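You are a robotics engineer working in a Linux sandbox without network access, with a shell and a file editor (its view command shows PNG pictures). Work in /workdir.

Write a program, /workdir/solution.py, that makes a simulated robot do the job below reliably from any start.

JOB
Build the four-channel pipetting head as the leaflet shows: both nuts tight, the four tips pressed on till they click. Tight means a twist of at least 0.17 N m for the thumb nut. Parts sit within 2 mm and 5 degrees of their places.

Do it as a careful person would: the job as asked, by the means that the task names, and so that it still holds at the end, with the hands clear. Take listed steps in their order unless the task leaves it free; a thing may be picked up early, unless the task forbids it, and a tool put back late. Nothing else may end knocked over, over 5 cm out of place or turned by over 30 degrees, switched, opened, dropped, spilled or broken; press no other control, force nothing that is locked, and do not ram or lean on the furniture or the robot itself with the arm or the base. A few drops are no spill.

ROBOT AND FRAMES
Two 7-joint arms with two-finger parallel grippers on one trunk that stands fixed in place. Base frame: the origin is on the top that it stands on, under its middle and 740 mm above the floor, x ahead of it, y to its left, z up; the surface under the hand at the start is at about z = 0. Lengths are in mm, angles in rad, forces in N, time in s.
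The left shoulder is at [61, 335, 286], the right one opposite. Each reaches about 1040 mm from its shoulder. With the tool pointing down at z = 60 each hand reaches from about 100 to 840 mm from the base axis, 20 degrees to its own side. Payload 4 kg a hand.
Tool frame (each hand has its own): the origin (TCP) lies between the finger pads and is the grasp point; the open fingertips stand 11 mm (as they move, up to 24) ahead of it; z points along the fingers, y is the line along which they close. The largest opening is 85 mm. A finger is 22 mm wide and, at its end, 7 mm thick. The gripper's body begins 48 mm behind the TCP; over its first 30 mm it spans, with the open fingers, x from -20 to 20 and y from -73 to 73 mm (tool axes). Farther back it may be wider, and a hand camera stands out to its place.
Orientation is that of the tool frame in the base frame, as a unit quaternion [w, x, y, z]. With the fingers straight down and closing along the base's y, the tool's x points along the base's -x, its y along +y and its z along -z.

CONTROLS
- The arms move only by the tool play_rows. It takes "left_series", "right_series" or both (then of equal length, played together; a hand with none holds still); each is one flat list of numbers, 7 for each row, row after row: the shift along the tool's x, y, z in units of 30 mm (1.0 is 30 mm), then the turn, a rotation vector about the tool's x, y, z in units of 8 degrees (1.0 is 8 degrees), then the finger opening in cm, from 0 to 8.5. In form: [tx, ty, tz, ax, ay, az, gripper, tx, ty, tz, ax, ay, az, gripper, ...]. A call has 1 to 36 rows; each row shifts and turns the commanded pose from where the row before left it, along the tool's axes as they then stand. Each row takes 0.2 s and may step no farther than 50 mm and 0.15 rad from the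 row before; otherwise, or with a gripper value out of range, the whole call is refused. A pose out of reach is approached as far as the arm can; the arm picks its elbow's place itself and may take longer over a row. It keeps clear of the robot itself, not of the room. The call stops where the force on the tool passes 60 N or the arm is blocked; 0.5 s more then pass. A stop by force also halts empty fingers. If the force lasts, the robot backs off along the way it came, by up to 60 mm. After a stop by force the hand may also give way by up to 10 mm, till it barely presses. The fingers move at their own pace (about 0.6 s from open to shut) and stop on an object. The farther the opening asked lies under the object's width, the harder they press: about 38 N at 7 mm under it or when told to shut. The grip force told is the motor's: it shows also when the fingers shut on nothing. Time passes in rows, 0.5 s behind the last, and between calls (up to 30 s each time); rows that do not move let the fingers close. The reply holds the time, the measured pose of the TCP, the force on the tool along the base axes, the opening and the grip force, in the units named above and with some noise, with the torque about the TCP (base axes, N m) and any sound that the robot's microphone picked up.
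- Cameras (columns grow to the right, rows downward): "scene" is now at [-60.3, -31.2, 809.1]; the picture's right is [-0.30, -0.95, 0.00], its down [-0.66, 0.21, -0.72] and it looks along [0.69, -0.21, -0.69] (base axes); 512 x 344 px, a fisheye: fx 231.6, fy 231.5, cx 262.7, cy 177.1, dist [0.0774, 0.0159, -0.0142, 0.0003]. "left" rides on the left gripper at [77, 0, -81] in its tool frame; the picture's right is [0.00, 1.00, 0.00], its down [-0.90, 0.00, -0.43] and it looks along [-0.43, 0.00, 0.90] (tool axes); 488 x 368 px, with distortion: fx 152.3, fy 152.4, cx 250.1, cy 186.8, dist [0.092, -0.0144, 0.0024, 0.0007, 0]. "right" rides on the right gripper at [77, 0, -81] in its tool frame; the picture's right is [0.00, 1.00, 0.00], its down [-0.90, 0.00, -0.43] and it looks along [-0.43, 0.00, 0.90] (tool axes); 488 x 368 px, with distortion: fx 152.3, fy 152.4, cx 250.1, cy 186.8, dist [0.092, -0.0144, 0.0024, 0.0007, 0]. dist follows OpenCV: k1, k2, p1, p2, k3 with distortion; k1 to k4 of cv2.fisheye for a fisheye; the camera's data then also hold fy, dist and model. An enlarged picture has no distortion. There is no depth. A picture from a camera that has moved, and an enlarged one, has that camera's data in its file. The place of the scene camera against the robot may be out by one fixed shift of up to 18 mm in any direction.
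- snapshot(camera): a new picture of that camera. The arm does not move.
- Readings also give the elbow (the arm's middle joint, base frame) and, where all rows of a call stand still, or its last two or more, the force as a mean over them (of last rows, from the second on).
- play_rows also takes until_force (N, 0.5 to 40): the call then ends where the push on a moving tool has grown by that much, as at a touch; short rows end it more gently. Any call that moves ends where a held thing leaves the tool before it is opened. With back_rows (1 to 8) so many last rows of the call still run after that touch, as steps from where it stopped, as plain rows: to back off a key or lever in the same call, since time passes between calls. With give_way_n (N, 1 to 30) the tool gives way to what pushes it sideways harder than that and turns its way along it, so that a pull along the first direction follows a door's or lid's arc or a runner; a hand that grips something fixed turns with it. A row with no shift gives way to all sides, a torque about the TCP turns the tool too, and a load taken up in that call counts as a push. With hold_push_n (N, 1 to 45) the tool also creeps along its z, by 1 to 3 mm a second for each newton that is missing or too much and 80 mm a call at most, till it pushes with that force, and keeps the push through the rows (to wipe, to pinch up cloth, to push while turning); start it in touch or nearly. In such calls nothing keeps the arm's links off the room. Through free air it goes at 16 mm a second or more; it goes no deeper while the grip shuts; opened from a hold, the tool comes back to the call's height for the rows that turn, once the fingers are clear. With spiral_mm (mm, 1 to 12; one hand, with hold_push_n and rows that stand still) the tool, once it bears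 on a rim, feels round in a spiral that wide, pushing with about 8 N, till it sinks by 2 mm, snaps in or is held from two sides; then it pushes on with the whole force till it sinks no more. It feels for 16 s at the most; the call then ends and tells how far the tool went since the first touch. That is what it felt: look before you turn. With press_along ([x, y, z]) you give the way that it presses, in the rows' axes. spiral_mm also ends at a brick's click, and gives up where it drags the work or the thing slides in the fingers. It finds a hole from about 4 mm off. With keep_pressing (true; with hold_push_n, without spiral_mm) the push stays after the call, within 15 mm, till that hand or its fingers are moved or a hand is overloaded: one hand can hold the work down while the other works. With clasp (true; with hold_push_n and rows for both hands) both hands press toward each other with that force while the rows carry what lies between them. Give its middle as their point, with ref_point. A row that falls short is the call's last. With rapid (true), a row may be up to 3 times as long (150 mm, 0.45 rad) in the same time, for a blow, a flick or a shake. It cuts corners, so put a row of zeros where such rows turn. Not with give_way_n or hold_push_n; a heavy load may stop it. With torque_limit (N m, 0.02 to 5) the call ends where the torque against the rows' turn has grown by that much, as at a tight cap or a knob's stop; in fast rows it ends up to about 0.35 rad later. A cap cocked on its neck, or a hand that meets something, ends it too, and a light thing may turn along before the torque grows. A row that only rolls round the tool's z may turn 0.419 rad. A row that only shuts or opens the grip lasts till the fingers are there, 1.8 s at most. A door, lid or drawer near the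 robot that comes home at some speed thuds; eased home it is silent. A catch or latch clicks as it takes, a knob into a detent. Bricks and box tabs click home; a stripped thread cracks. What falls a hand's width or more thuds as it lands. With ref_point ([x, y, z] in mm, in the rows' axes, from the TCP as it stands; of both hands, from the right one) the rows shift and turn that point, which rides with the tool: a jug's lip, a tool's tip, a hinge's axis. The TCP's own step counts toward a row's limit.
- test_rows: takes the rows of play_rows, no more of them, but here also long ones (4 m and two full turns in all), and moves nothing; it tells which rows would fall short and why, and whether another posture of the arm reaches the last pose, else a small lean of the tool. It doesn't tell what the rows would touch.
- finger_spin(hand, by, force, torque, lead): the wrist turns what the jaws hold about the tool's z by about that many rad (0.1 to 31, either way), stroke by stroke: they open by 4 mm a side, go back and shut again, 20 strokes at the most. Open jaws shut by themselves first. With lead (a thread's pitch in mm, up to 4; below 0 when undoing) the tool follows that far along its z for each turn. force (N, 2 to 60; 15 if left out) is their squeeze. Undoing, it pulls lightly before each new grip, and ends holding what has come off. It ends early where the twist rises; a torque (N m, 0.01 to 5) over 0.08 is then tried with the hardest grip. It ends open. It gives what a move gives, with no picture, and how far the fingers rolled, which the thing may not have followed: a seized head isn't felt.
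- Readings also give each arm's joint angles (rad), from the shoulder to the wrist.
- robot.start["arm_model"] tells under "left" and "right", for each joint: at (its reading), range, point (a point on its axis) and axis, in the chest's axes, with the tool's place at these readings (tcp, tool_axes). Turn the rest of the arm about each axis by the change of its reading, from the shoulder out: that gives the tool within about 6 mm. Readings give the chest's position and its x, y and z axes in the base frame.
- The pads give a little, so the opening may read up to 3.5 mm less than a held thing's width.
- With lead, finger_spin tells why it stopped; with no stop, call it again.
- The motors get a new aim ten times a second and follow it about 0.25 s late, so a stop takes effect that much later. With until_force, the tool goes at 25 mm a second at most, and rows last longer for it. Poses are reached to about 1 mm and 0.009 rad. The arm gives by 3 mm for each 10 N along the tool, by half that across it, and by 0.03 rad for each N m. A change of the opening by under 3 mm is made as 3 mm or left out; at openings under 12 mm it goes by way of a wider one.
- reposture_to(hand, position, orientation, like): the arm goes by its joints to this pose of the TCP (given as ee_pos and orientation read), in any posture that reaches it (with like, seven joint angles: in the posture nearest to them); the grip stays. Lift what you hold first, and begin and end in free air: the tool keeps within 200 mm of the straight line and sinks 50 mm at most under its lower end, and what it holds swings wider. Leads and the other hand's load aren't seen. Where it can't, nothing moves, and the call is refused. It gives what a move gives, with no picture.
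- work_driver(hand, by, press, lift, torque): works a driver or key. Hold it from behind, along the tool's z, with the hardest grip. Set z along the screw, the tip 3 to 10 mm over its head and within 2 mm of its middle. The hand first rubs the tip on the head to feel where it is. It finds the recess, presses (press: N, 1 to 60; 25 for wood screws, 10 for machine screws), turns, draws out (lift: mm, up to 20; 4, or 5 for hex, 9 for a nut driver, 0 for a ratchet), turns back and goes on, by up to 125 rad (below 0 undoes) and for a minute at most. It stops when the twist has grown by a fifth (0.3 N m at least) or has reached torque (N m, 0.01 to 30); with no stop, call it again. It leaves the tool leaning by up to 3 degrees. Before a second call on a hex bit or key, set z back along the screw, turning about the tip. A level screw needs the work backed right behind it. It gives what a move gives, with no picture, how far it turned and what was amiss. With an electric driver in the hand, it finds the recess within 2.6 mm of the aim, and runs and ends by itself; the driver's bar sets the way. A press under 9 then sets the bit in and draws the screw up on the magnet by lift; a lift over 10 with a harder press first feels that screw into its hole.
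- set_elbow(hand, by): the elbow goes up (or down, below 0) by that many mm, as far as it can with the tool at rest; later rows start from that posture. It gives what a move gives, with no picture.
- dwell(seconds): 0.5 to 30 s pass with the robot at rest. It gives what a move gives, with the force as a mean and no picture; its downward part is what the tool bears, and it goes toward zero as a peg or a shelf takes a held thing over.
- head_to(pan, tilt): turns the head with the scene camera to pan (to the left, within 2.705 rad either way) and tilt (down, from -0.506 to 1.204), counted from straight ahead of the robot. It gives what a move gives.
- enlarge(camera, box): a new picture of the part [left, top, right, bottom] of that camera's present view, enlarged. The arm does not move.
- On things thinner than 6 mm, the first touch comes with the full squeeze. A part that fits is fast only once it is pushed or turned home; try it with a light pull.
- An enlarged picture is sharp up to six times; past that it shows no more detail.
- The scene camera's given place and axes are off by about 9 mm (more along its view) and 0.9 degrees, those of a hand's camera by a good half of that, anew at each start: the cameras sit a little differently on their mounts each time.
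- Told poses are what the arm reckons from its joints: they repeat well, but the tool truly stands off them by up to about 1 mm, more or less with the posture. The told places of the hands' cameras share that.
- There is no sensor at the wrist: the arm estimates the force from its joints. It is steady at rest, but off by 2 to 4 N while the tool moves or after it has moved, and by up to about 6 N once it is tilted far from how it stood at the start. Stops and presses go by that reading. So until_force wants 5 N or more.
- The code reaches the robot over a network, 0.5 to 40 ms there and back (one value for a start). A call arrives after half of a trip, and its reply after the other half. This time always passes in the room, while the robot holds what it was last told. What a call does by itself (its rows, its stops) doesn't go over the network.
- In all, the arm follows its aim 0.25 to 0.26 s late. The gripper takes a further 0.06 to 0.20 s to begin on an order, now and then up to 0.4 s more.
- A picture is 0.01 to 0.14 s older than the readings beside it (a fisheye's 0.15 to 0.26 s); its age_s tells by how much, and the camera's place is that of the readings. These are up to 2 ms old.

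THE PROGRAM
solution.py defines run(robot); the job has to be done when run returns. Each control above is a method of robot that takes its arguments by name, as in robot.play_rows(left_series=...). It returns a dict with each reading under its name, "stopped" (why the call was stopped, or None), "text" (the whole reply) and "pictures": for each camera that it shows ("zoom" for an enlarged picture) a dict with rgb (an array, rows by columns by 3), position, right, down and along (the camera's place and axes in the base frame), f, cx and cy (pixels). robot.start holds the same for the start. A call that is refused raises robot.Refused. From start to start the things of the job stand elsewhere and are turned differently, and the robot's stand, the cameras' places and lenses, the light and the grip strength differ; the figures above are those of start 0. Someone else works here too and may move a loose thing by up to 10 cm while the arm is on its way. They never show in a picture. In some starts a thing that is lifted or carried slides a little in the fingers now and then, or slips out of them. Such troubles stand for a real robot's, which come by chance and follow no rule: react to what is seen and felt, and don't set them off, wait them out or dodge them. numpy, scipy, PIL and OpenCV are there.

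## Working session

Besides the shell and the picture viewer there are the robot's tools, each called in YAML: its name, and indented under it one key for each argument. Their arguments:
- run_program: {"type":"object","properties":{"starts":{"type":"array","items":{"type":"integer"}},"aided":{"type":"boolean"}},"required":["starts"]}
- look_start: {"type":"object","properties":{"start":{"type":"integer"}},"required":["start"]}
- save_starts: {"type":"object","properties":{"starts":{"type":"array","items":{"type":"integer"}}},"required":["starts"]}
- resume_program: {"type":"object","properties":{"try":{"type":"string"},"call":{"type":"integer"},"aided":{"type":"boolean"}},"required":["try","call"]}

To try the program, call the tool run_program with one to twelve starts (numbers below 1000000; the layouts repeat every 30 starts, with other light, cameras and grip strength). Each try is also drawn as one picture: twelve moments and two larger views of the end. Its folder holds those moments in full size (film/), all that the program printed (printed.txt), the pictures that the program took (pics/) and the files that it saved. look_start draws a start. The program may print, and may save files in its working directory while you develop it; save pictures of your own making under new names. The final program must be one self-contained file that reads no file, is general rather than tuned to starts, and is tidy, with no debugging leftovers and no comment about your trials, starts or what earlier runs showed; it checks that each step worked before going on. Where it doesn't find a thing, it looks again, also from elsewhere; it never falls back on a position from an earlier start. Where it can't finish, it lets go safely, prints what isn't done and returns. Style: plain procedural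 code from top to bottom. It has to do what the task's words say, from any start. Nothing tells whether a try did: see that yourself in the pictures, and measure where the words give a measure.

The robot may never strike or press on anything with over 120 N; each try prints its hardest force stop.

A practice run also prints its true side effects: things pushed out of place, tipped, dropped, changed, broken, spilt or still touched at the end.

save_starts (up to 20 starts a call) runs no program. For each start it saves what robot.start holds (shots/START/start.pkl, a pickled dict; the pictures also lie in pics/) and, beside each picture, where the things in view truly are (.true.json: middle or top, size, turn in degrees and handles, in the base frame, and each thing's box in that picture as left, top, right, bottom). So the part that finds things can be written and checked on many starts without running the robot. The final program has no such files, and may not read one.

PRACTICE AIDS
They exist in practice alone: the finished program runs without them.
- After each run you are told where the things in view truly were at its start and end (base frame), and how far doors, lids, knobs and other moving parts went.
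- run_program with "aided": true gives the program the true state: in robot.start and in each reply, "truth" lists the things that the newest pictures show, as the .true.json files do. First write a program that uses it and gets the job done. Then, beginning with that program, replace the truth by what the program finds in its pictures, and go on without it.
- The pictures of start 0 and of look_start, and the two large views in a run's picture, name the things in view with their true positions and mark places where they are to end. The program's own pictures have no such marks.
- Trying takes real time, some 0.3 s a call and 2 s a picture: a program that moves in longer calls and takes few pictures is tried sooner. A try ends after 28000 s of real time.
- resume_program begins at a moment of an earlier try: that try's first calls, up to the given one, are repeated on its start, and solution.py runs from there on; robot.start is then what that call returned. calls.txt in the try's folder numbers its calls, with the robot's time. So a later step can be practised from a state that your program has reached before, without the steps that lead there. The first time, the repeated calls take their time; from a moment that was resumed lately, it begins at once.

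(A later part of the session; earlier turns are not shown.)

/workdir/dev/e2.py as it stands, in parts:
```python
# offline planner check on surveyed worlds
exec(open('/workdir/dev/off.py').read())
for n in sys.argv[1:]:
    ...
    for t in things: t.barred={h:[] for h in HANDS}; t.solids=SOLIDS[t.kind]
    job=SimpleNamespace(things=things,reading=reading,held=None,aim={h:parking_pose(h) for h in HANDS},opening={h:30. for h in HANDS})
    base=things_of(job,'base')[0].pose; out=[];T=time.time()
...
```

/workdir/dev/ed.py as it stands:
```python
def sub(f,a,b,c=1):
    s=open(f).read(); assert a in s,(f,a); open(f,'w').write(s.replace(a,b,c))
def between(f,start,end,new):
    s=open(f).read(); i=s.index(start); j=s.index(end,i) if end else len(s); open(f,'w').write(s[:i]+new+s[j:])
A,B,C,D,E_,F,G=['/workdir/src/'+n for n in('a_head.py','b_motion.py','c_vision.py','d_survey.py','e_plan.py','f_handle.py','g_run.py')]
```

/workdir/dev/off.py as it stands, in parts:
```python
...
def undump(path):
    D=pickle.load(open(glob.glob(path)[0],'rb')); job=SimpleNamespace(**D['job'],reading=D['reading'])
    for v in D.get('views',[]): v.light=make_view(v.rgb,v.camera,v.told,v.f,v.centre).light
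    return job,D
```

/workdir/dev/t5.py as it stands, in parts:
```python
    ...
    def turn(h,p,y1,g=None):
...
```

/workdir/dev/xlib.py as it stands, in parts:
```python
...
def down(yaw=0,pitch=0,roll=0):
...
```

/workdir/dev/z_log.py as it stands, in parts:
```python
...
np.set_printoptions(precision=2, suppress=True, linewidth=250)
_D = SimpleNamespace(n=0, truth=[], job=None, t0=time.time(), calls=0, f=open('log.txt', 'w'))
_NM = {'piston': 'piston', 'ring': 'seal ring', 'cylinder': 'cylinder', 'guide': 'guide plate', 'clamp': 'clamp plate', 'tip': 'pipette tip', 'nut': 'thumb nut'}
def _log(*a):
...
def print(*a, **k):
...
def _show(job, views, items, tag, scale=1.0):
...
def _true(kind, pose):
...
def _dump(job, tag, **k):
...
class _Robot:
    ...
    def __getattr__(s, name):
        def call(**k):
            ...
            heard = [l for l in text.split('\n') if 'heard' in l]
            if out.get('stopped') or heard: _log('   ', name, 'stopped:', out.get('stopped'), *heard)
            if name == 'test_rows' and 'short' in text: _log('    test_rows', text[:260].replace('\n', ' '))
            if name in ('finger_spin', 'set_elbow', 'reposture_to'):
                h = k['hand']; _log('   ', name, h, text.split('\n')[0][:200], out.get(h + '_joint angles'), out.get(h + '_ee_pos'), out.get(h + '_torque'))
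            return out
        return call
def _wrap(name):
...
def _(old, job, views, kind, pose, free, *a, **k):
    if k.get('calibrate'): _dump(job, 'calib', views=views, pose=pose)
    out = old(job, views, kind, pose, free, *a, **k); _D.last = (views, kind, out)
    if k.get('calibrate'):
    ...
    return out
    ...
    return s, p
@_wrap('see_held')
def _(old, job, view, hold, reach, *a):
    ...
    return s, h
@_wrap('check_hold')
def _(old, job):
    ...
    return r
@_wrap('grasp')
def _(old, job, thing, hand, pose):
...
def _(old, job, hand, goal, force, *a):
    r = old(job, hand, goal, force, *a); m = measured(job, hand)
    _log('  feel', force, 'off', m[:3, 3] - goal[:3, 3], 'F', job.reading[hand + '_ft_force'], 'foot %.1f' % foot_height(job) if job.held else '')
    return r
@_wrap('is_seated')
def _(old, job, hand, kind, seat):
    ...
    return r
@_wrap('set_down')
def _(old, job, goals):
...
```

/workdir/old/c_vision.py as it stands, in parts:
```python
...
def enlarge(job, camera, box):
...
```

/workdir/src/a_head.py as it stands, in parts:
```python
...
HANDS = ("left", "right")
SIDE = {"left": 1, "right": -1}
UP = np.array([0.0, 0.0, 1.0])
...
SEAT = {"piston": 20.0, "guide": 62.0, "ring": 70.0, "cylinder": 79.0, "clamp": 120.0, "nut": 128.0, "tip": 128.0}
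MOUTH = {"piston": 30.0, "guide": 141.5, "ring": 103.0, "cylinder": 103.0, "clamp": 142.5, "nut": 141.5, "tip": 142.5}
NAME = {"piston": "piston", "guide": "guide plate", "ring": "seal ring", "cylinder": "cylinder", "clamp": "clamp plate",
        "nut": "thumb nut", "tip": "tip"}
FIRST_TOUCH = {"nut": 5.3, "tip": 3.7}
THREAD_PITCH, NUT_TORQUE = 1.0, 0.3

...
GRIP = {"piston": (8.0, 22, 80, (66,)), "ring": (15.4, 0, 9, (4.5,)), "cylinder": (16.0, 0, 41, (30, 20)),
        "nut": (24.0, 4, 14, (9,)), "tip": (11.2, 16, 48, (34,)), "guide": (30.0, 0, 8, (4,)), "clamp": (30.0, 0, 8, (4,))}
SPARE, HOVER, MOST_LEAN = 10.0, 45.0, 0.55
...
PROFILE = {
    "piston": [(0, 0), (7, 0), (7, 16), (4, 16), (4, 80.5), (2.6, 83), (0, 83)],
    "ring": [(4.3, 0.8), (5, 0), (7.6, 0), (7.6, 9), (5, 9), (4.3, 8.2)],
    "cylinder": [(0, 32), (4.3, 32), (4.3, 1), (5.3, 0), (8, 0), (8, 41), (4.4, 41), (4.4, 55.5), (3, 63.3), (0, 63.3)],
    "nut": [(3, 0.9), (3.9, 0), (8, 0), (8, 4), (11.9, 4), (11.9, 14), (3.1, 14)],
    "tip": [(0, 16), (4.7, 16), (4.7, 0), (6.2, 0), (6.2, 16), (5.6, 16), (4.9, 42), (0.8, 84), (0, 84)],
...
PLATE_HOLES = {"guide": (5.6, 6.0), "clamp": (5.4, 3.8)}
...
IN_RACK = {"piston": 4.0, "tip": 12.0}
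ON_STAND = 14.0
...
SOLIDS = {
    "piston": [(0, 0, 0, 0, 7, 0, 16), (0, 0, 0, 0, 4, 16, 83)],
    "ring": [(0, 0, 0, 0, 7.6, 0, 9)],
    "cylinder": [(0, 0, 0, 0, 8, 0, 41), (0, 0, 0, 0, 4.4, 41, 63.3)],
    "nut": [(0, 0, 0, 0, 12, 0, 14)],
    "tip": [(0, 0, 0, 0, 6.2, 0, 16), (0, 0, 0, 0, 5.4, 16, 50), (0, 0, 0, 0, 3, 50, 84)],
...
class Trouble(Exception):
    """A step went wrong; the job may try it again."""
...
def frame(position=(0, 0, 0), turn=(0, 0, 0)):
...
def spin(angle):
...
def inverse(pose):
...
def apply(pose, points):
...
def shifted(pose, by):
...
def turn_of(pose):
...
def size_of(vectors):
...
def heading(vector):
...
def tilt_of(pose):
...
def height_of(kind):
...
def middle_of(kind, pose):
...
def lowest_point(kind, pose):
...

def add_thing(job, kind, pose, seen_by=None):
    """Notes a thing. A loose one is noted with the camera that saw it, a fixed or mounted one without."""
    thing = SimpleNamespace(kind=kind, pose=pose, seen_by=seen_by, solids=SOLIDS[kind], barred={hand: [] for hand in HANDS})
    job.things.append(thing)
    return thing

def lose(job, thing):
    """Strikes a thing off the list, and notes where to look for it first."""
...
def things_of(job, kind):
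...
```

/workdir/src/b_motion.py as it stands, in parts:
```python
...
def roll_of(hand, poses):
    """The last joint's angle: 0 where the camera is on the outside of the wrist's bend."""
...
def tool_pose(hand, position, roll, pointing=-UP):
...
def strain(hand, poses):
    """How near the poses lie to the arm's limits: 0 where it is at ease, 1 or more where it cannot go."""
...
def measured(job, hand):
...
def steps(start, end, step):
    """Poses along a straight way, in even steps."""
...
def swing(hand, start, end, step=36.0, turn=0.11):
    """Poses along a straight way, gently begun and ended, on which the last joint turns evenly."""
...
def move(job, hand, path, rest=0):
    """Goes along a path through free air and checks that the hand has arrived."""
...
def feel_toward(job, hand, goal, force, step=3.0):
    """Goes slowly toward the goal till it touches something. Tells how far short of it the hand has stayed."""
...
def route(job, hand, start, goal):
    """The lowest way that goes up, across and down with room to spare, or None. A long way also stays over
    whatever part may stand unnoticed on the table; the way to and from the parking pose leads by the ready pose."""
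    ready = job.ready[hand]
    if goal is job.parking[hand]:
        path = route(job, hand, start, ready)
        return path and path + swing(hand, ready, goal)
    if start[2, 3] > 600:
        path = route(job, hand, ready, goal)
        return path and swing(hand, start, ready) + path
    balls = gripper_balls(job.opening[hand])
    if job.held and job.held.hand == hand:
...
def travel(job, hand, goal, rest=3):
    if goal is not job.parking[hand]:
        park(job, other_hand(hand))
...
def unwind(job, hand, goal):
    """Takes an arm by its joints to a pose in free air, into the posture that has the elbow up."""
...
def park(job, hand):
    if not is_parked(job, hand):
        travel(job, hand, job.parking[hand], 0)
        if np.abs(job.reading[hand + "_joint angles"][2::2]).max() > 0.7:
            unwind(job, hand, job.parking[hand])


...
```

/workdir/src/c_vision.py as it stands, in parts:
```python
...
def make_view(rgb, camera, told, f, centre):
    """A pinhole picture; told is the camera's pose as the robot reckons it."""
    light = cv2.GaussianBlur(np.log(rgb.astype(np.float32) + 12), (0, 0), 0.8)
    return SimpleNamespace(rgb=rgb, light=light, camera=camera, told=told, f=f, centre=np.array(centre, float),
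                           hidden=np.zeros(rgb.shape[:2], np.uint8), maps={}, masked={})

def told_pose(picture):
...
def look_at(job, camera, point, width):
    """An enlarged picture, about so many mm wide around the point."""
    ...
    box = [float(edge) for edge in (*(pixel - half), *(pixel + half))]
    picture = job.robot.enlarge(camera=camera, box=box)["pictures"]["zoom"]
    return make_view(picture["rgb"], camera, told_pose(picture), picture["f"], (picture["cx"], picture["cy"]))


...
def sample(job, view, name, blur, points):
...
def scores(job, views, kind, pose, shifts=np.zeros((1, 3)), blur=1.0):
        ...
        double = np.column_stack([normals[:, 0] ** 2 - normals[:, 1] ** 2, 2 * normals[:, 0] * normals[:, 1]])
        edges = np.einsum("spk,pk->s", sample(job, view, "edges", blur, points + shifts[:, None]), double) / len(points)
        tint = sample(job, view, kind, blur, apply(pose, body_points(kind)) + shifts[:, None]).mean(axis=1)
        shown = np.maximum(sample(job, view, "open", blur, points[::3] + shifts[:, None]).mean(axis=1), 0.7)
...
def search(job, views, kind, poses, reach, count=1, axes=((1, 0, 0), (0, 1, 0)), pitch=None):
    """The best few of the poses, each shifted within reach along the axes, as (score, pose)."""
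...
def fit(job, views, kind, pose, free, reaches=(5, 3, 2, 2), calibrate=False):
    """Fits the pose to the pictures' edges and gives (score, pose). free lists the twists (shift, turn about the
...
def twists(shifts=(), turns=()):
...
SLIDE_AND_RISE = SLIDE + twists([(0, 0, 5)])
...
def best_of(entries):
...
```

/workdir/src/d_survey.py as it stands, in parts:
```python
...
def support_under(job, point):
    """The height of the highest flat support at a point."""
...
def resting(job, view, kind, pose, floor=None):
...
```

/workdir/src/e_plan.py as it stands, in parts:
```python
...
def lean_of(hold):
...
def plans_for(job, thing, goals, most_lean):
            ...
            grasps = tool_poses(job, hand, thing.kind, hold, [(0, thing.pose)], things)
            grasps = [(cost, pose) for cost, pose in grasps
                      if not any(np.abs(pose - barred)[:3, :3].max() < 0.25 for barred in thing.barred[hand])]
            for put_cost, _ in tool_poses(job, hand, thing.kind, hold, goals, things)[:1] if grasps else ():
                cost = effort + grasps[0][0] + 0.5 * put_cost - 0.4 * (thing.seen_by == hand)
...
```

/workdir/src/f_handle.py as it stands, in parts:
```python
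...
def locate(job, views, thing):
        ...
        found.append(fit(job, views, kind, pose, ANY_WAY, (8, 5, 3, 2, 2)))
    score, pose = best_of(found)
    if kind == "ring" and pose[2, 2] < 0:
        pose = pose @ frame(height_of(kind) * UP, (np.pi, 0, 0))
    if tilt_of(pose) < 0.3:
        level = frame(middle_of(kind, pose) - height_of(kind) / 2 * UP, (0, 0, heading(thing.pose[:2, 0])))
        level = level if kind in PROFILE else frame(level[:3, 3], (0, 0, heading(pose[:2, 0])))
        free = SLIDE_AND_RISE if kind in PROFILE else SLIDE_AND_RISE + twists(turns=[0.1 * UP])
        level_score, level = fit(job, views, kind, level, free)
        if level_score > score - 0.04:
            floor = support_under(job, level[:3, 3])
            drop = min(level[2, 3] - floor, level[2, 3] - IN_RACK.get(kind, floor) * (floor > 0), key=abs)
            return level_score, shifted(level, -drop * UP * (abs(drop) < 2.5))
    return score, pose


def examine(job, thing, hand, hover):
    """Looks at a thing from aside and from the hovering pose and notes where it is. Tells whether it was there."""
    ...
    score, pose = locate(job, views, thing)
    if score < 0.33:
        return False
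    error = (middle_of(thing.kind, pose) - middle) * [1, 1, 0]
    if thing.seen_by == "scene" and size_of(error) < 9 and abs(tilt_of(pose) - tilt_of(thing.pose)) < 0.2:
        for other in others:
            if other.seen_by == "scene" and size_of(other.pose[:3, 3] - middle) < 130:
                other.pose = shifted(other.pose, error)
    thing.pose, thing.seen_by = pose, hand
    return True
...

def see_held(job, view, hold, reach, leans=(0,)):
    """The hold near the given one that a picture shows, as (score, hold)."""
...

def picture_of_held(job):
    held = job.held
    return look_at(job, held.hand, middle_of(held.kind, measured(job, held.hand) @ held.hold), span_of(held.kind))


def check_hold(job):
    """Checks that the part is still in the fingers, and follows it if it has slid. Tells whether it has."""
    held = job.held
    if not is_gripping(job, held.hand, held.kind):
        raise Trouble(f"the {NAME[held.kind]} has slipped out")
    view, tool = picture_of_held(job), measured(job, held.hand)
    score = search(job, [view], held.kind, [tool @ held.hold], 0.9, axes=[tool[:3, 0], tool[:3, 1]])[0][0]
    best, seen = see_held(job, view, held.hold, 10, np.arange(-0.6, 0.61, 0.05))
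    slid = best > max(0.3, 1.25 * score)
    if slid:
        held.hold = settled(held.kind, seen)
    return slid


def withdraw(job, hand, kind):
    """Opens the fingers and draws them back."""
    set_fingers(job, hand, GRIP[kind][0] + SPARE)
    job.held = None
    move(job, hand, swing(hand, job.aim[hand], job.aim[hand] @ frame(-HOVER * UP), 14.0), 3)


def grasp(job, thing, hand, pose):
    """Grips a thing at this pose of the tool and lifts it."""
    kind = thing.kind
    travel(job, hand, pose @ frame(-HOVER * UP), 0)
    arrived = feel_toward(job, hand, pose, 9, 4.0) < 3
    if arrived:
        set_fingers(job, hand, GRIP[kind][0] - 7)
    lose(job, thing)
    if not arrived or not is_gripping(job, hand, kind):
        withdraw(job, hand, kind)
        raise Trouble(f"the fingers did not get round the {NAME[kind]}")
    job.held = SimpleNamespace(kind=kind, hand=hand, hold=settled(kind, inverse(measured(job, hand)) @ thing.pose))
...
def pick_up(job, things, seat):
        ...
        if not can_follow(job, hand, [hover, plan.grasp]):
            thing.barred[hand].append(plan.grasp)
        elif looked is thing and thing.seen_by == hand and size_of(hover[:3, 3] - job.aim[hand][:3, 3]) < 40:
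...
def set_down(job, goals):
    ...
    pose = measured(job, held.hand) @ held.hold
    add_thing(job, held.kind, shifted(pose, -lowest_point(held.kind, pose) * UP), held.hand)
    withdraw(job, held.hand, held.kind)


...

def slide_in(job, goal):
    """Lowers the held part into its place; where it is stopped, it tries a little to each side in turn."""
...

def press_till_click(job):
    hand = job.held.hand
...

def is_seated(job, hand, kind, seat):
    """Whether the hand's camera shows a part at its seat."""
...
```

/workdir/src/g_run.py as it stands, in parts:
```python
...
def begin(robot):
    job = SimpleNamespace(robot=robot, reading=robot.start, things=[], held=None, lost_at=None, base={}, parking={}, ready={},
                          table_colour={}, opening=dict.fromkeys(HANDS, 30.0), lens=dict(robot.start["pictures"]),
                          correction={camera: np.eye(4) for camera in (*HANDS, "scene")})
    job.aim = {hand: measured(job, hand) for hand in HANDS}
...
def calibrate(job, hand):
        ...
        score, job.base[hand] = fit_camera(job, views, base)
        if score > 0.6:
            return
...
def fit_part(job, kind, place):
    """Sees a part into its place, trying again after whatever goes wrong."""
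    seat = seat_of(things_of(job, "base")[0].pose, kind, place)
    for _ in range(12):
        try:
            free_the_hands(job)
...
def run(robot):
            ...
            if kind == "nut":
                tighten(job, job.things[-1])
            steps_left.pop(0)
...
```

```bash
cd /workdir && python3 - <<'E'
exec(open('dev/ed.py').read())
sub(G,'if score > 0.6:','if score > 0.53:')
# camera place from the tool's readings
sub(C,'''    picture = job.robot.enlarge(camera=camera, box=box)["pictures"]["zoom"]
    return make_view(picture["rgb"], camera, told_pose(picture), picture["f"], (picture["cx"], picture["cy"]))
''','''    job.reading = job.robot.enlarge(camera=camera, box=box)
    picture = job.reading["pictures"]["zoom"]
    told = told_pose(picture)
    if camera in HANDS:  # The hand moves by its own readings, so its camera is placed by them too.
        told[:3, 3] = job.reading[camera + "_ee_pos"] - told[:3, :3] @ inverse(job.mount[camera])[:3, 3]
    return make_view(picture["rgb"], camera, told, picture["f"], (picture["cx"], picture["cy"]))
''')
sub(C,'''                           hidden=np.zeros(rgb.shape[:2], np.uint8), maps={}, masked={})''','''                           hidden=np.zeros(rgb.shape[:2], np.uint8), maps={}, masked={}, stress=0.0)''')
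sub(C,'''    """A pinhole picture; told is the camera's pose as the robot reckons it."""''','''    """A pinhole picture; told is the camera's pose as the robot reckons it, stress the extra weight of level edges."""''')
sub(C,'''        edges = np.einsum("spk,pk->s", sample(job, view, "edges", blur, points + shifts[:, None]), double) / len(points)
''','''        weights = 1 + view.stress * normals[:, 1:] ** 2
        edges = np.einsum("spk,pk->s", sample(job, view, "edges", blur, points + shifts[:, None]), double * weights / weights.sum())
''')
# parking
sub(B,'''the way to and from the parking pose leads by the ready pose."""
    ready = job.ready[hand]
    if goal is job.parking[hand]:
        path = route(job, hand, start, ready)
        return path and path + swing(hand, ready, goal)
    if start[2, 3] > 600:
        path = route(job, hand, ready, goal)
        return path and swing(hand, start, ready) + path
''','''the way from the parking pose leads by the ready pose."""
    if start[2, 3] > 600:
        path = route(job, hand, job.ready[hand], goal)
        return path and swing(hand, start, job.ready[hand]) + path
''')
sub(B,'if goal is not job.parking[hand]:','if goal is not job.ready[hand]:')
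sub(B,'''        travel(job, hand, job.parking[hand], 0)
        if np.abs(job.reading[hand + "_joint angles"][2::2]).max() > 0.7:
            unwind(job, hand, job.parking[hand])
''','''        travel(job, hand, job.ready[hand], 0)
        unwind(job, hand, job.parking[hand])
''')
# things
sub(A,'''    thing = SimpleNamespace(kind=kind, pose=pose, seen_by=seen_by, solids=SOLIDS[kind], barred={hand: [] for hand in HANDS})
''','''    thing = SimpleNamespace(kind=kind, pose=right_way_up(kind, pose), seen_by=seen_by, solids=SOLIDS[kind])
''')
sub(A,'def add_thing(','''def right_way_up(kind, pose):
    """Of the two poses of a ring, which is the same at both ends, the one that points up."""
    return pose @ frame(height_of(kind) * UP, (np.pi, 0, 0)) if kind == "ring" and pose[2, 2] < 0 else pose


def add_thing(''')
sub(A,'THREAD_PITCH, NUT_TORQUE = 1.0, 0.3','THREAD_PITCH, NUT_TORQUE, LAST_TORQUE = 1.0, 0.2, 0.28')
sub(E_,'''            grasps = [(cost, pose) for cost, pose in grasps
                      if not any(np.abs(pose - barred)[:3, :3].max() < 0.25 for barred in thing.barred[hand])]
''','''            grasps = [(cost, pose) for cost, pose in grasps
                      if not any(np.abs((pose - barred)[:3] / [1, 1, 1, 60]).max() < 0.3 for barred in job.barred[hand])]
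''')
sub(G,'''lens=dict(robot.start["pictures"]),''','''lens=dict(robot.start["pictures"]),
                          barred={hand: [] for hand in HANDS},''')
sub(G,'''    seat = seat_of(things_of(job, "base")[0].pose, kind, place)
''','''    seat = seat_of(things_of(job, "base")[0].pose, kind, place)
    job.barred = {hand: [] for hand in HANDS}
''')
sub(F,'thing.barred[hand].append(plan.grasp)','job.barred[hand].append(plan.grasp)')
sub(F,'''    if not arrived or not is_gripping(job, hand, kind):
''','''    if not arrived or not is_gripping(job, hand, kind):
        job.barred[hand].append(pose)
''')
between(F,'''    score, pose = best_of(found)
''','def examine','''    score, pose = best_of(found)
    pose = right_way_up(kind, pose)
    if tilt_of(pose) < 0.3:
        level = frame(middle_of(kind, pose) - height_of(kind) / 2 * UP, (0, 0, heading((thing.pose if kind in PROFILE else pose)[:2, 0])))
        level = fit(job, views, kind, level, SLIDE_AND_RISE + twists(turns=[0.1 * UP] * (kind in PLATE_HOLES)))
        score, pose = level if level[0] > score - 0.04 else (score, pose)
    lowest, support = lowest_point(kind, pose), support_under(job, pose[:3, 3])
    stored = ON_STAND if kind in PLATE_HOLES else IN_RACK.get(kind, 0) * (support > 0)
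    floor = min(support, stored, key=lambda height: abs(height - lowest))
    return score * (lowest > -4), resting(job, near, kind, pose, floor) if abs(floor - lowest) < 3.5 else pose


''')
sub(F,'''    if score < 0.33:
        return False
    error = (middle_of(thing.kind, pose) - middle) * [1, 1, 0]
    if thing.seen_by == "scene" and size_of(error) < 9 and abs(tilt_of(pose) - tilt_of(thing.pose)) < 0.2:
''','''    error = (middle_of(thing.kind, pose) - middle) * [1, 1, 0]
    as_expected = size_of(error) < 9 and abs(tilt_of(pose) - tilt_of(thing.pose)) < 0.2
    if score < (0.33 if as_expected else 0.5):
        return False
    if thing.seen_by == "scene" and as_expected:
''')
between(F,'def see_held','def withdraw','''def picture_of_held(job):
    """A picture of the held part, with the camera's place in the tool frame. The part slides up and down in it."""
    held = job.held
    view = look_at(job, held.hand, middle_of(held.kind, measured(job, held.hand) @ held.hold), span_of(held.kind))
    view.told, view.stress = inverse(measured(job, held.hand)) @ view.told, 3.0
    return view


def slid_hold(job, views):
    """The hold that the pictures show, if it is clearly another than the one noted; else None."""
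    kind, hold = job.held.kind, job.held.hold
    x, y, z = np.eye(3)
    noted = search(job, views, kind, [hold], 0.9, axes=[x, y])[0][0]
    poses = [frame(14 * z, lean * y) @ frame(-14 * z) @ hold for lean in np.arange(-0.6, 0.61, 0.05)]
    score, seen = best_of(fit(job, views, kind, pose, twists([x, 0.5 * y, 3 * z], [0.1 * y]))
                          for _, pose in search(job, views, kind, poses, 16, 6, axes=[z], pitch=0.7))
    return settled(kind, seen) if score > max(0.3, 1.25 * noted) else None


def check_hold(job):
    """Checks that the part is still in the fingers and follows it if it has slid, once a second picture against
    another background agrees. Tells whether it has slid."""
    held = job.held
    if not is_gripping(job, held.hand, held.kind):
        raise Trouble(f"the {NAME[held.kind]} has slipped out")
    views, here = [picture_of_held(job)], job.aim[held.hand]
    if slid_hold(job, views) is None:
        return False
    go_to_easiest(job, [(0, held.hand, shifted(here @ frame((0, aside, 0)), 30 * UP)) for aside in (40, -40, 0)])
    hold = slid_hold(job, views + [picture_of_held(job)])
    travel(job, held.hand, here)
    if hold is not None:
        held.hold = hold
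    return hold is not None


''')
sub(F,'''    add_thing(job, held.kind, shifted(pose, -lowest_point(held.kind, pose) * UP), held.hand)
    withdraw(job, held.hand, held.kind)
''','''    thing = add_thing(job, held.kind, shifted(pose, -lowest_point(held.kind, pose) * UP), held.hand)
    withdraw(job, held.hand, held.kind)
    if score_at(job, held.hand, held.kind, thing.pose, 5) < 0.3:
        lose(job, thing)
''')
between(F,'def slide_in','def press_till_click','''def slide_in(job, seat):
    """Lowers the held part into its place; where it is stopped, it tries a little to each side in turn."""
    held = job.held
    hand, kind = held.hand, held.kind
    clear, above = height_of("base") + 12 - SEAT[kind], MOUTH[kind] + 10 - SEAT[kind]
    step = 1.1 if kind == "piston" else 1.6
    offsets = [(0, 0), (0, 0)] + [(ring * step, turn * np.pi / 3 + ring / 2) for ring in (1, 2) for turn in range(6)]
    for count, (radius, angle) in enumerate(offsets):
        if count % 3 == 1 or count == 0:
            goal = carry_over(job, [(0, seat)], clear)
        pose = shifted(goal, radius * np.array([np.cos(angle), np.sin(angle), 0])) @ inverse(held.hold)
        move(job, hand, swing(hand, job.aim[hand], shifted(pose, above * UP), 20.0), 2)
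        feel_toward(job, hand, shifted(pose, (FIRST_TOUCH.get(kind, 0) - 2.5) * UP), 9)
        if not is_gripping(job, hand, kind):
            raise Trouble(f"the {NAME[kind]} has slipped out")
        if foot_height(job) < SEAT[kind] + FIRST_TOUCH.get(kind, 0) + 3.5:
            return
        move(job, hand, steps(job.aim[hand], shifted(job.aim[hand], (MOUTH[kind] + 10 - foot_height(job)) * UP), 6.0))
    raise Trouble(f"the {NAME[kind]} does not go in")


''')
between(F,'def is_seated',None,'''def score_at(job, hand, kind, pose, reach):
    """How well a hand's camera shows a part within reach of a pose."""
    view = look_at(job, hand, middle_of(kind, pose), span_of(kind))
    return fit(job, [view], kind, search(job, [view], kind, [pose], reach)[0][1], twists(0.5 * np.eye(3)))[0]


def mount(job, place):
    """Puts the held part in its place, lets go of it and checks that it stays."""
    hand, kind = job.held.hand, job.held.kind
    seat = seat_of(job.base[hand], kind, place)
    slide_in(job, seat)
    if kind == "tip":
        press_till_click(job)
    thing = add_thing(job, kind, shifted(seat, FIRST_TOUCH["nut"] * UP * (kind == "nut")))
    withdraw(job, hand, kind)
    if score_at(job, hand, kind, thing.pose, 1.5) < 0.17:
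        travel(job, hand, shifted(job.aim[hand], 50 * UP) @ spin(-np.copysign(1.2, roll_of(hand, job.aim[hand]))))
        if score_at(job, hand, kind, thing.pose, 1.5) < 0.17:
            lose(job, thing)
            raise Trouble(f"the {NAME[kind]} is not in its place")


def spin_nut(job, hand, angle, torque):
    """Turns the nut between the fingers by up to this angle. Tells whether the twist has risen to the torque."""
    job.reading = job.robot.finger_spin(hand=hand, by=angle, force=15, torque=torque, lead=THREAD_PITCH)
    job.aim[hand] = measured(job, hand)
    return "rose to the torque" in job.reading["text"]


def tighten(job, nut, place):
    """Runs a nut down its stud till the twist has risen, gives it a last hard turn and checks that it has come down."""
    for torque in (NUT_TORQUE, NUT_TORQUE, 0.18):
        starts = {hand: tool_pose(hand, apply(job.base[hand], (place, 0, nut.pose[2, 3] + 28)), 0) for hand in HANDS}
        job.opening = dict.fromkeys(HANDS, GRIP["nut"][0] + SPARE)
        hand = go_to_easiest(job, [(strain(hand, pose) + size_of(pose[:3, 3] - job.aim[hand][:3, 3]) / 1500, hand,
                                    shifted(pose, 30 * UP)) for hand, pose in starts.items()], 0)
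        feel_toward(job, hand, starts[hand], 9)
        tight = any(spin_nut(job, hand, 16, torque) for _ in range(4))
        if tight:
            spin_nut(job, hand, 1.5, LAST_TORQUE)
        withdraw(job, hand, "nut")
        seat = seat_of(job.base[hand], "nut", place)
        view = look_at(job, hand, middle_of("nut", seat), span_of("nut"))
        nut.pose = search(job, [view], "nut", [shifted(seat, 3 * UP)], 6, axes=[UP])[0][1]
        if tight and nut.pose[2, 3] < SEAT["nut"] + 2:
            return
    raise Trouble("the thumb nut does not come tight")


''')
sub(G,'tighten(job, job.things[-1])','tighten(job, job.things[-1], place)')
Z='dev/z_log.py'
between(Z,"@_wrap('see_held')","@_wrap('check_hold')","""@_wrap('slid_hold')
def _(old, job, views):
    k, hold, tool = job.held.kind, job.held.hold, measured(job, job.held.hand); _dump(job, 'held', views=views, hold=hold)
    _D.fits = []; r = old(job, views); s, h = best_of(_D.fits)
    _log('  held', len(views), '%.2f' % search(job, views, k, [hold], 0.9, axes=np.eye(3)[:2])[0][0], '%.2f' % s, 'd', h[:3, 3] - hold[:3, 3], 'dlean %.3f' % (lean_of(h) - lean_of(hold)), 'open', job.reading[job.held.hand + '_opening'], _true(k, tool @ hold), _show(job, views, [(k, h)], 'held'))
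    return r
""")
sub(Z,"; _D.last = (views, kind, out)","; _D.last = (views, kind, out); _D.fits = _D.fits[-8:] + [out]")
sub(Z,"calls=0,","calls=0, fits=[],")
between(Z,"@_wrap('is_seated')","@_wrap('set_down')","""@_wrap('score_at')
def _(old, job, hand, kind, seat, reach):
    r = old(job, hand, kind, seat, reach); views, _, (s, p) = _D.last; _dump(job, 'seat', views=views, kind=kind, seat=seat)
    _log('seat', kind, '%.2f' % s, p[:3, 3] - seat[:3, 3], _true(kind, seat), _show(job, views, [(kind, p)], 'seat'), 'real %.0f' % (time.time() - _D.t0))
    return r
@_wrap('tighten')
def _(old, job, nut, place):
    try: old(job, nut, place)
    finally: _log('tightened', nut.pose[:3, 3], _true('nut', nut.pose))
""")
sub(Z,"if out.get('stopped') or heard: _log('   ', name, 'stopped:', out.get('stopped'), *heard)","if heard or out.get('stopped') and 'as much as was asked' not in out['stopped']: _log('   ', name, 'stopped:', out.get('stopped'), *heard)")
sub(Z,"h = k['hand']; _log('   ', name, h, text.split('\\n')[0][:200], out.get(h + '_joint angles'), out.get(h + '_ee_pos'), out.get(h + '_torque'))","h = k['hand']; _log('   ', name, h, out['clock'], np.array(out.get(h + '_joint angles')), out.get(h + '_ee_pos'), *[l for l in text.split('\\n') if l.startswith(('fingers', 'strokes'))])")
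sub(Z,"""    _log('  feel', force, 'off', m[:3, 3] - goal[:3, 3], 'F', job.reading[hand + '_ft_force'],""","""    _log('  feel', force, 'touch' if job.reading['stopped'] else '', 'off', m[:3, 3] - goal[:3, 3], 'F', job.reading[hand + '_ft_force'],""")
sub(Z,"""@_wrap('grasp')""","""@_wrap('move')
def _(old, job, hand, path, rest=0):
    try: old(job, hand, path, rest)
    except Trouble:
        _log('  MOVEFAIL', hand, 'at', measured(job, hand)[:3, 3], 'goal', path[-1][:3, 3], turn_of(inverse(path[-1]) @ measured(job, hand)), np.array(job.reading[hand + '_joint angles']), [l for l in job.reading['text'].split('\\n') if not l.startswith(('left_', 'right_', 'chest', 'head', 'clock'))]); raise
@_wrap('grasp')""")
sub('dev/e2.py',"held=None,","held=None,barred={h:[] for h in HANDS},")
sub('dev/e2.py',"aim={h:parking_pose(h) for h in HANDS}","aim={h:tool_pose(h,(380,330*SIDE[h],380),0) for h in HANDS}")
sub('dev/off.py',"v.light=make_view(v.rgb,v.camera,v.told,v.f,v.centre).light","v.light=make_view(v.rgb,v.camera,v.told,v.f,v.centre).light; v.stress=getattr(v,'stress',0.)")
E
sed -n '/^def carry_over/,/^def set_down/p' src/f_handle.py
cat > dev/e7.py <<'E'
# held pictures of run 018: false alarms and recovery of simulated slides
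exec(open('/workdir/dev/off.py').read())
rng=np.random.default_rng(0)
for run in sys.argv[1:]:
  last=None
  for f in sorted(glob.glob(f'/workdir/runs/{run}/dbg/*_held.pkl')):
    job,D=undump(f);h=job.held;tool=measured(job,h.hand);v=D['views'][0]
    n=int(f.split('/')[-1][:3])
    if last==n-1: last=n; continue
    last=n
    if abs(v.told[:3,3]).max()>100:
        v.told=inverse(tool)@v.told; v.told[:3,3]=job.mount[h.hand][:3,3]
        w={'left':(-.4,1.2,0),'right':(1.3,0,0)}[h.hand]
    v.stress=3.
    hold=h.hold;r=slid_hold(job,[v]);out=['ok' if r is None else f'FALSE {r[:3,3]-hold[:3,3]} {lean_of(r)-lean_of(hold):.2f}']
    for dz,dl in((3,0),(0,.1),(5,-.2)):
        h.hold=frame(14*UP,(0,-dl,0))@frame(-14*UP)@shifted(hold,-dz*UP);r=slid_hold(job,[v])
        out.append('missed' if r is None else f'{(r[:3,3]-hold[:3,3])[::2].round(1)} {lean_of(r)-lean_of(hold):.2f}')
    print(run,n,h.hand,h.kind,*out,sep=' | ')
E
python3 dev/e7.py 018_start0 018_start7 018_start1
```

```text
def carry_over(job, goals, height):
    """Carries the held part to this height over the easiest of the goals, and gives the pose it is to have there."""
    held = job.held
    for _ in range(3):
        choices = tool_poses(job, held.hand, held.kind, held.hold, goals, job.things)[:24:3]
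        pose = next((pose for _, pose in choices if can_follow(job, held.hand, [shifted(pose, height * UP), pose])), None)
        if pose is None:
            break
        goal = pose @ held.hold
        travel(job, held.hand, shifted(pose, height * UP))
        if not check_hold(job) or abs(lean_of(held.hold) - lean_of(inverse(pose) @ goal)) < 0.1:
            return goal
    raise Trouble(f"the {NAME[held.kind]} cannot be put there as it is held")


def set_down(job, goals):
018_start0 | 5 | right | piston | FALSE [  6.89  -0.   -14.41] 0.11 | missed | [  6.9 -14.4] 0.11 | [  6.7 -13.8] 0.12
018_start0 | 23 | right | piston | FALSE [  3.47  -0.   -10.4 ] 0.06 | [  3.4 -10.2] 0.06 | [  3.5 -10.4] 0.06 | [  3.3 -10.1] 0.06
018_start0 | 26 | right | piston | ok | missed | missed | missed
018_start0 | 31 | right | piston | ok | missed | missed | missed
018_start0 | 45 | right | ring | FALSE [-1.13  0.   -1.65] 0.02 | missed | [-1.1 -1.6] 0.02 | [-1.3 -1.5] 0.02
018_start0 | 47 | right | ring | FALSE [-1.56  0.   -1.61] 0.02 | missed | [-1.6 -1.6] 0.02 | [-1.5 -1.7] 0.02
018_start0 | 49 | right | ring | FALSE [-1.8   0.   -1.82] 0.02 | missed | [-1.8 -1.8] 0.02 | [-1.9 -1.7] 0.02
018_start0 | 51 | right | ring | FALSE [-1.66 -0.   -1.52] 0.01 | missed | [-1.7 -1.5] 0.01 | [-1.5 -1.7] 0.02
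018_start0 | 53 | right | ring | FALSE [-1.55  0.   -1.59] 0.01 | missed | [-1.5 -1.6] 0.01 | [-1.4 -1.8] 0.02
018_start0 | 55 | right | ring | FALSE [-2.42 -0.   -1.38] 0.02 | [-2.3 -1.5] 0.02 | [-2.4 -1.4] 0.02 | [-2.3 -1.5] 0.02
018_start0 | 57 | right | ring | FALSE [-1.35  0.   -1.83] 0.02 | missed | [-1.3 -1.8] 0.02 | [-1.4 -1.7] 0.02
018_start7 | 5 | left | piston | FALSE [ 13.96  -0.   -17.21] 0.20 | [ 15.9 -20.6] 0.23 | [ 14.  -17.2] 0.20 | [ 15.7 -20.1] 0.24
018_start7 | 8 | left | piston | FALSE [ 3.54 -0.   -2.11] 0.05 | [0.4 2.7] 0.01 | [ 3.5 -2.1] 0.05 | missed
018_start7 | 11 | left | piston | FALSE [ 3.61 -0.   -1.61] 0.05 | [ 3.5 -1.5] 0.05 | [ 3.6 -1.6] 0.05 | [0.7 2.5] 0.01
018_start7 | 14 | left | piston | ok | missed | missed | missed
018_start7 | 17 | left | guide | ok | [1.  0.4] 0.00 | [0.5 0.9] -0.00 | [1.  0.4] 0.00
018_start7 | 20 | left | ring | ok | missed | missed | missed
018_start7 | 23 | left | ring | ok | missed | missed | missed
018_start7 | 26 | right | ring | FALSE [-1.79 -0.   -1.62] 0.01 | missed | [-1.8 -1.6] 0.01 | [-1.7 -1.7] 0.01
018_start7 | 30 | left | ring | ok | missed | missed | missed
018_start7 | 33 | left | cylinder | ok | [-0.4  0.6] -0.01 | [-0.3  0.5] -0.01 | [-0.  -0.2] -0.02
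018_start7 | 36 | left | cylinder | ok | [0.1 0.9] -0.01 | [0. 1.] -0.01 | [-0.  1.] -0.01
018_start7 | 39 | left | cylinder | ok | [-0.2  1.4] -0.01 | [-0.2  1.4] -0.01 | [0. 1.] -0.01
018_start7 | 42 | right | cylinder | FALSE [-2.01 -0.   -2.43] -0.03 | [-2.  -2.5] -0.03 | [-2.  -2.4] -0.03 | [-2.  -2.4] -0.03
018_start7 | 45 | right | clamp | FALSE [-1.04  0.   -2.16] 0.01 | missed | [-1.  -2.2] 0.01 | [-1.1 -2.2] 0.01
018_start7 | 52 | right | nut | FALSE [-0.37 -0.   -1.6 ] 0.05 | [-2.2  0.3] 0.03 | [-0.4 -1.6] 0.05 | [-2.3  0.5] 0.03
018_start1 | 5 | right | piston | FALSE [37.56  0.    0.67] 0.56 | [38.6 -1.4] 0.59 | missed | [39.2 -1.8] 0.61
018_start1 | 8 | right | piston | ok | missed | missed | missed
018_start1 | 11 | right | piston | ok | missed | missed | missed
018_start1 | 14 | right | piston | ok | missed | missed | missed
018_start1 | 17 | left | guide | FALSE [0.74 0.   3.28] -0.00 | [0.6 3.4] -0.00 | [0.7 3.3] -0.00 | [0.8 3.1] 0.00
018_start1 | 23 | left | ring | ok | [ 1.  -0.4] 0.00 | [ 1.1 -0.5] 0.00 | [ 0.9 -0.3] 0.00
018_start1 | 27 | left | ring | ok | [0.5 0.2] -0.01 | [0.2 0.6] -0.01 | [0.3 0.5] -0.01
018_start1 | 30 | left | ring | ok | [-0.5  0.1] -0.03 | missed | [-0.5  0.1] -0.03
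018_start1 | 33 | left | ring | FALSE [1.87 0.   0.95] -0.00 | [1.8 1.1] -0.00 | [1.9 1. ] -0.00 | [1.7 1.2] -0.00
018_start1 | 35 | left | clamp | ok | [-0.  1.] 0.01 | [-0.  1.] 0.01 | [-0.  1.] 0.01
```

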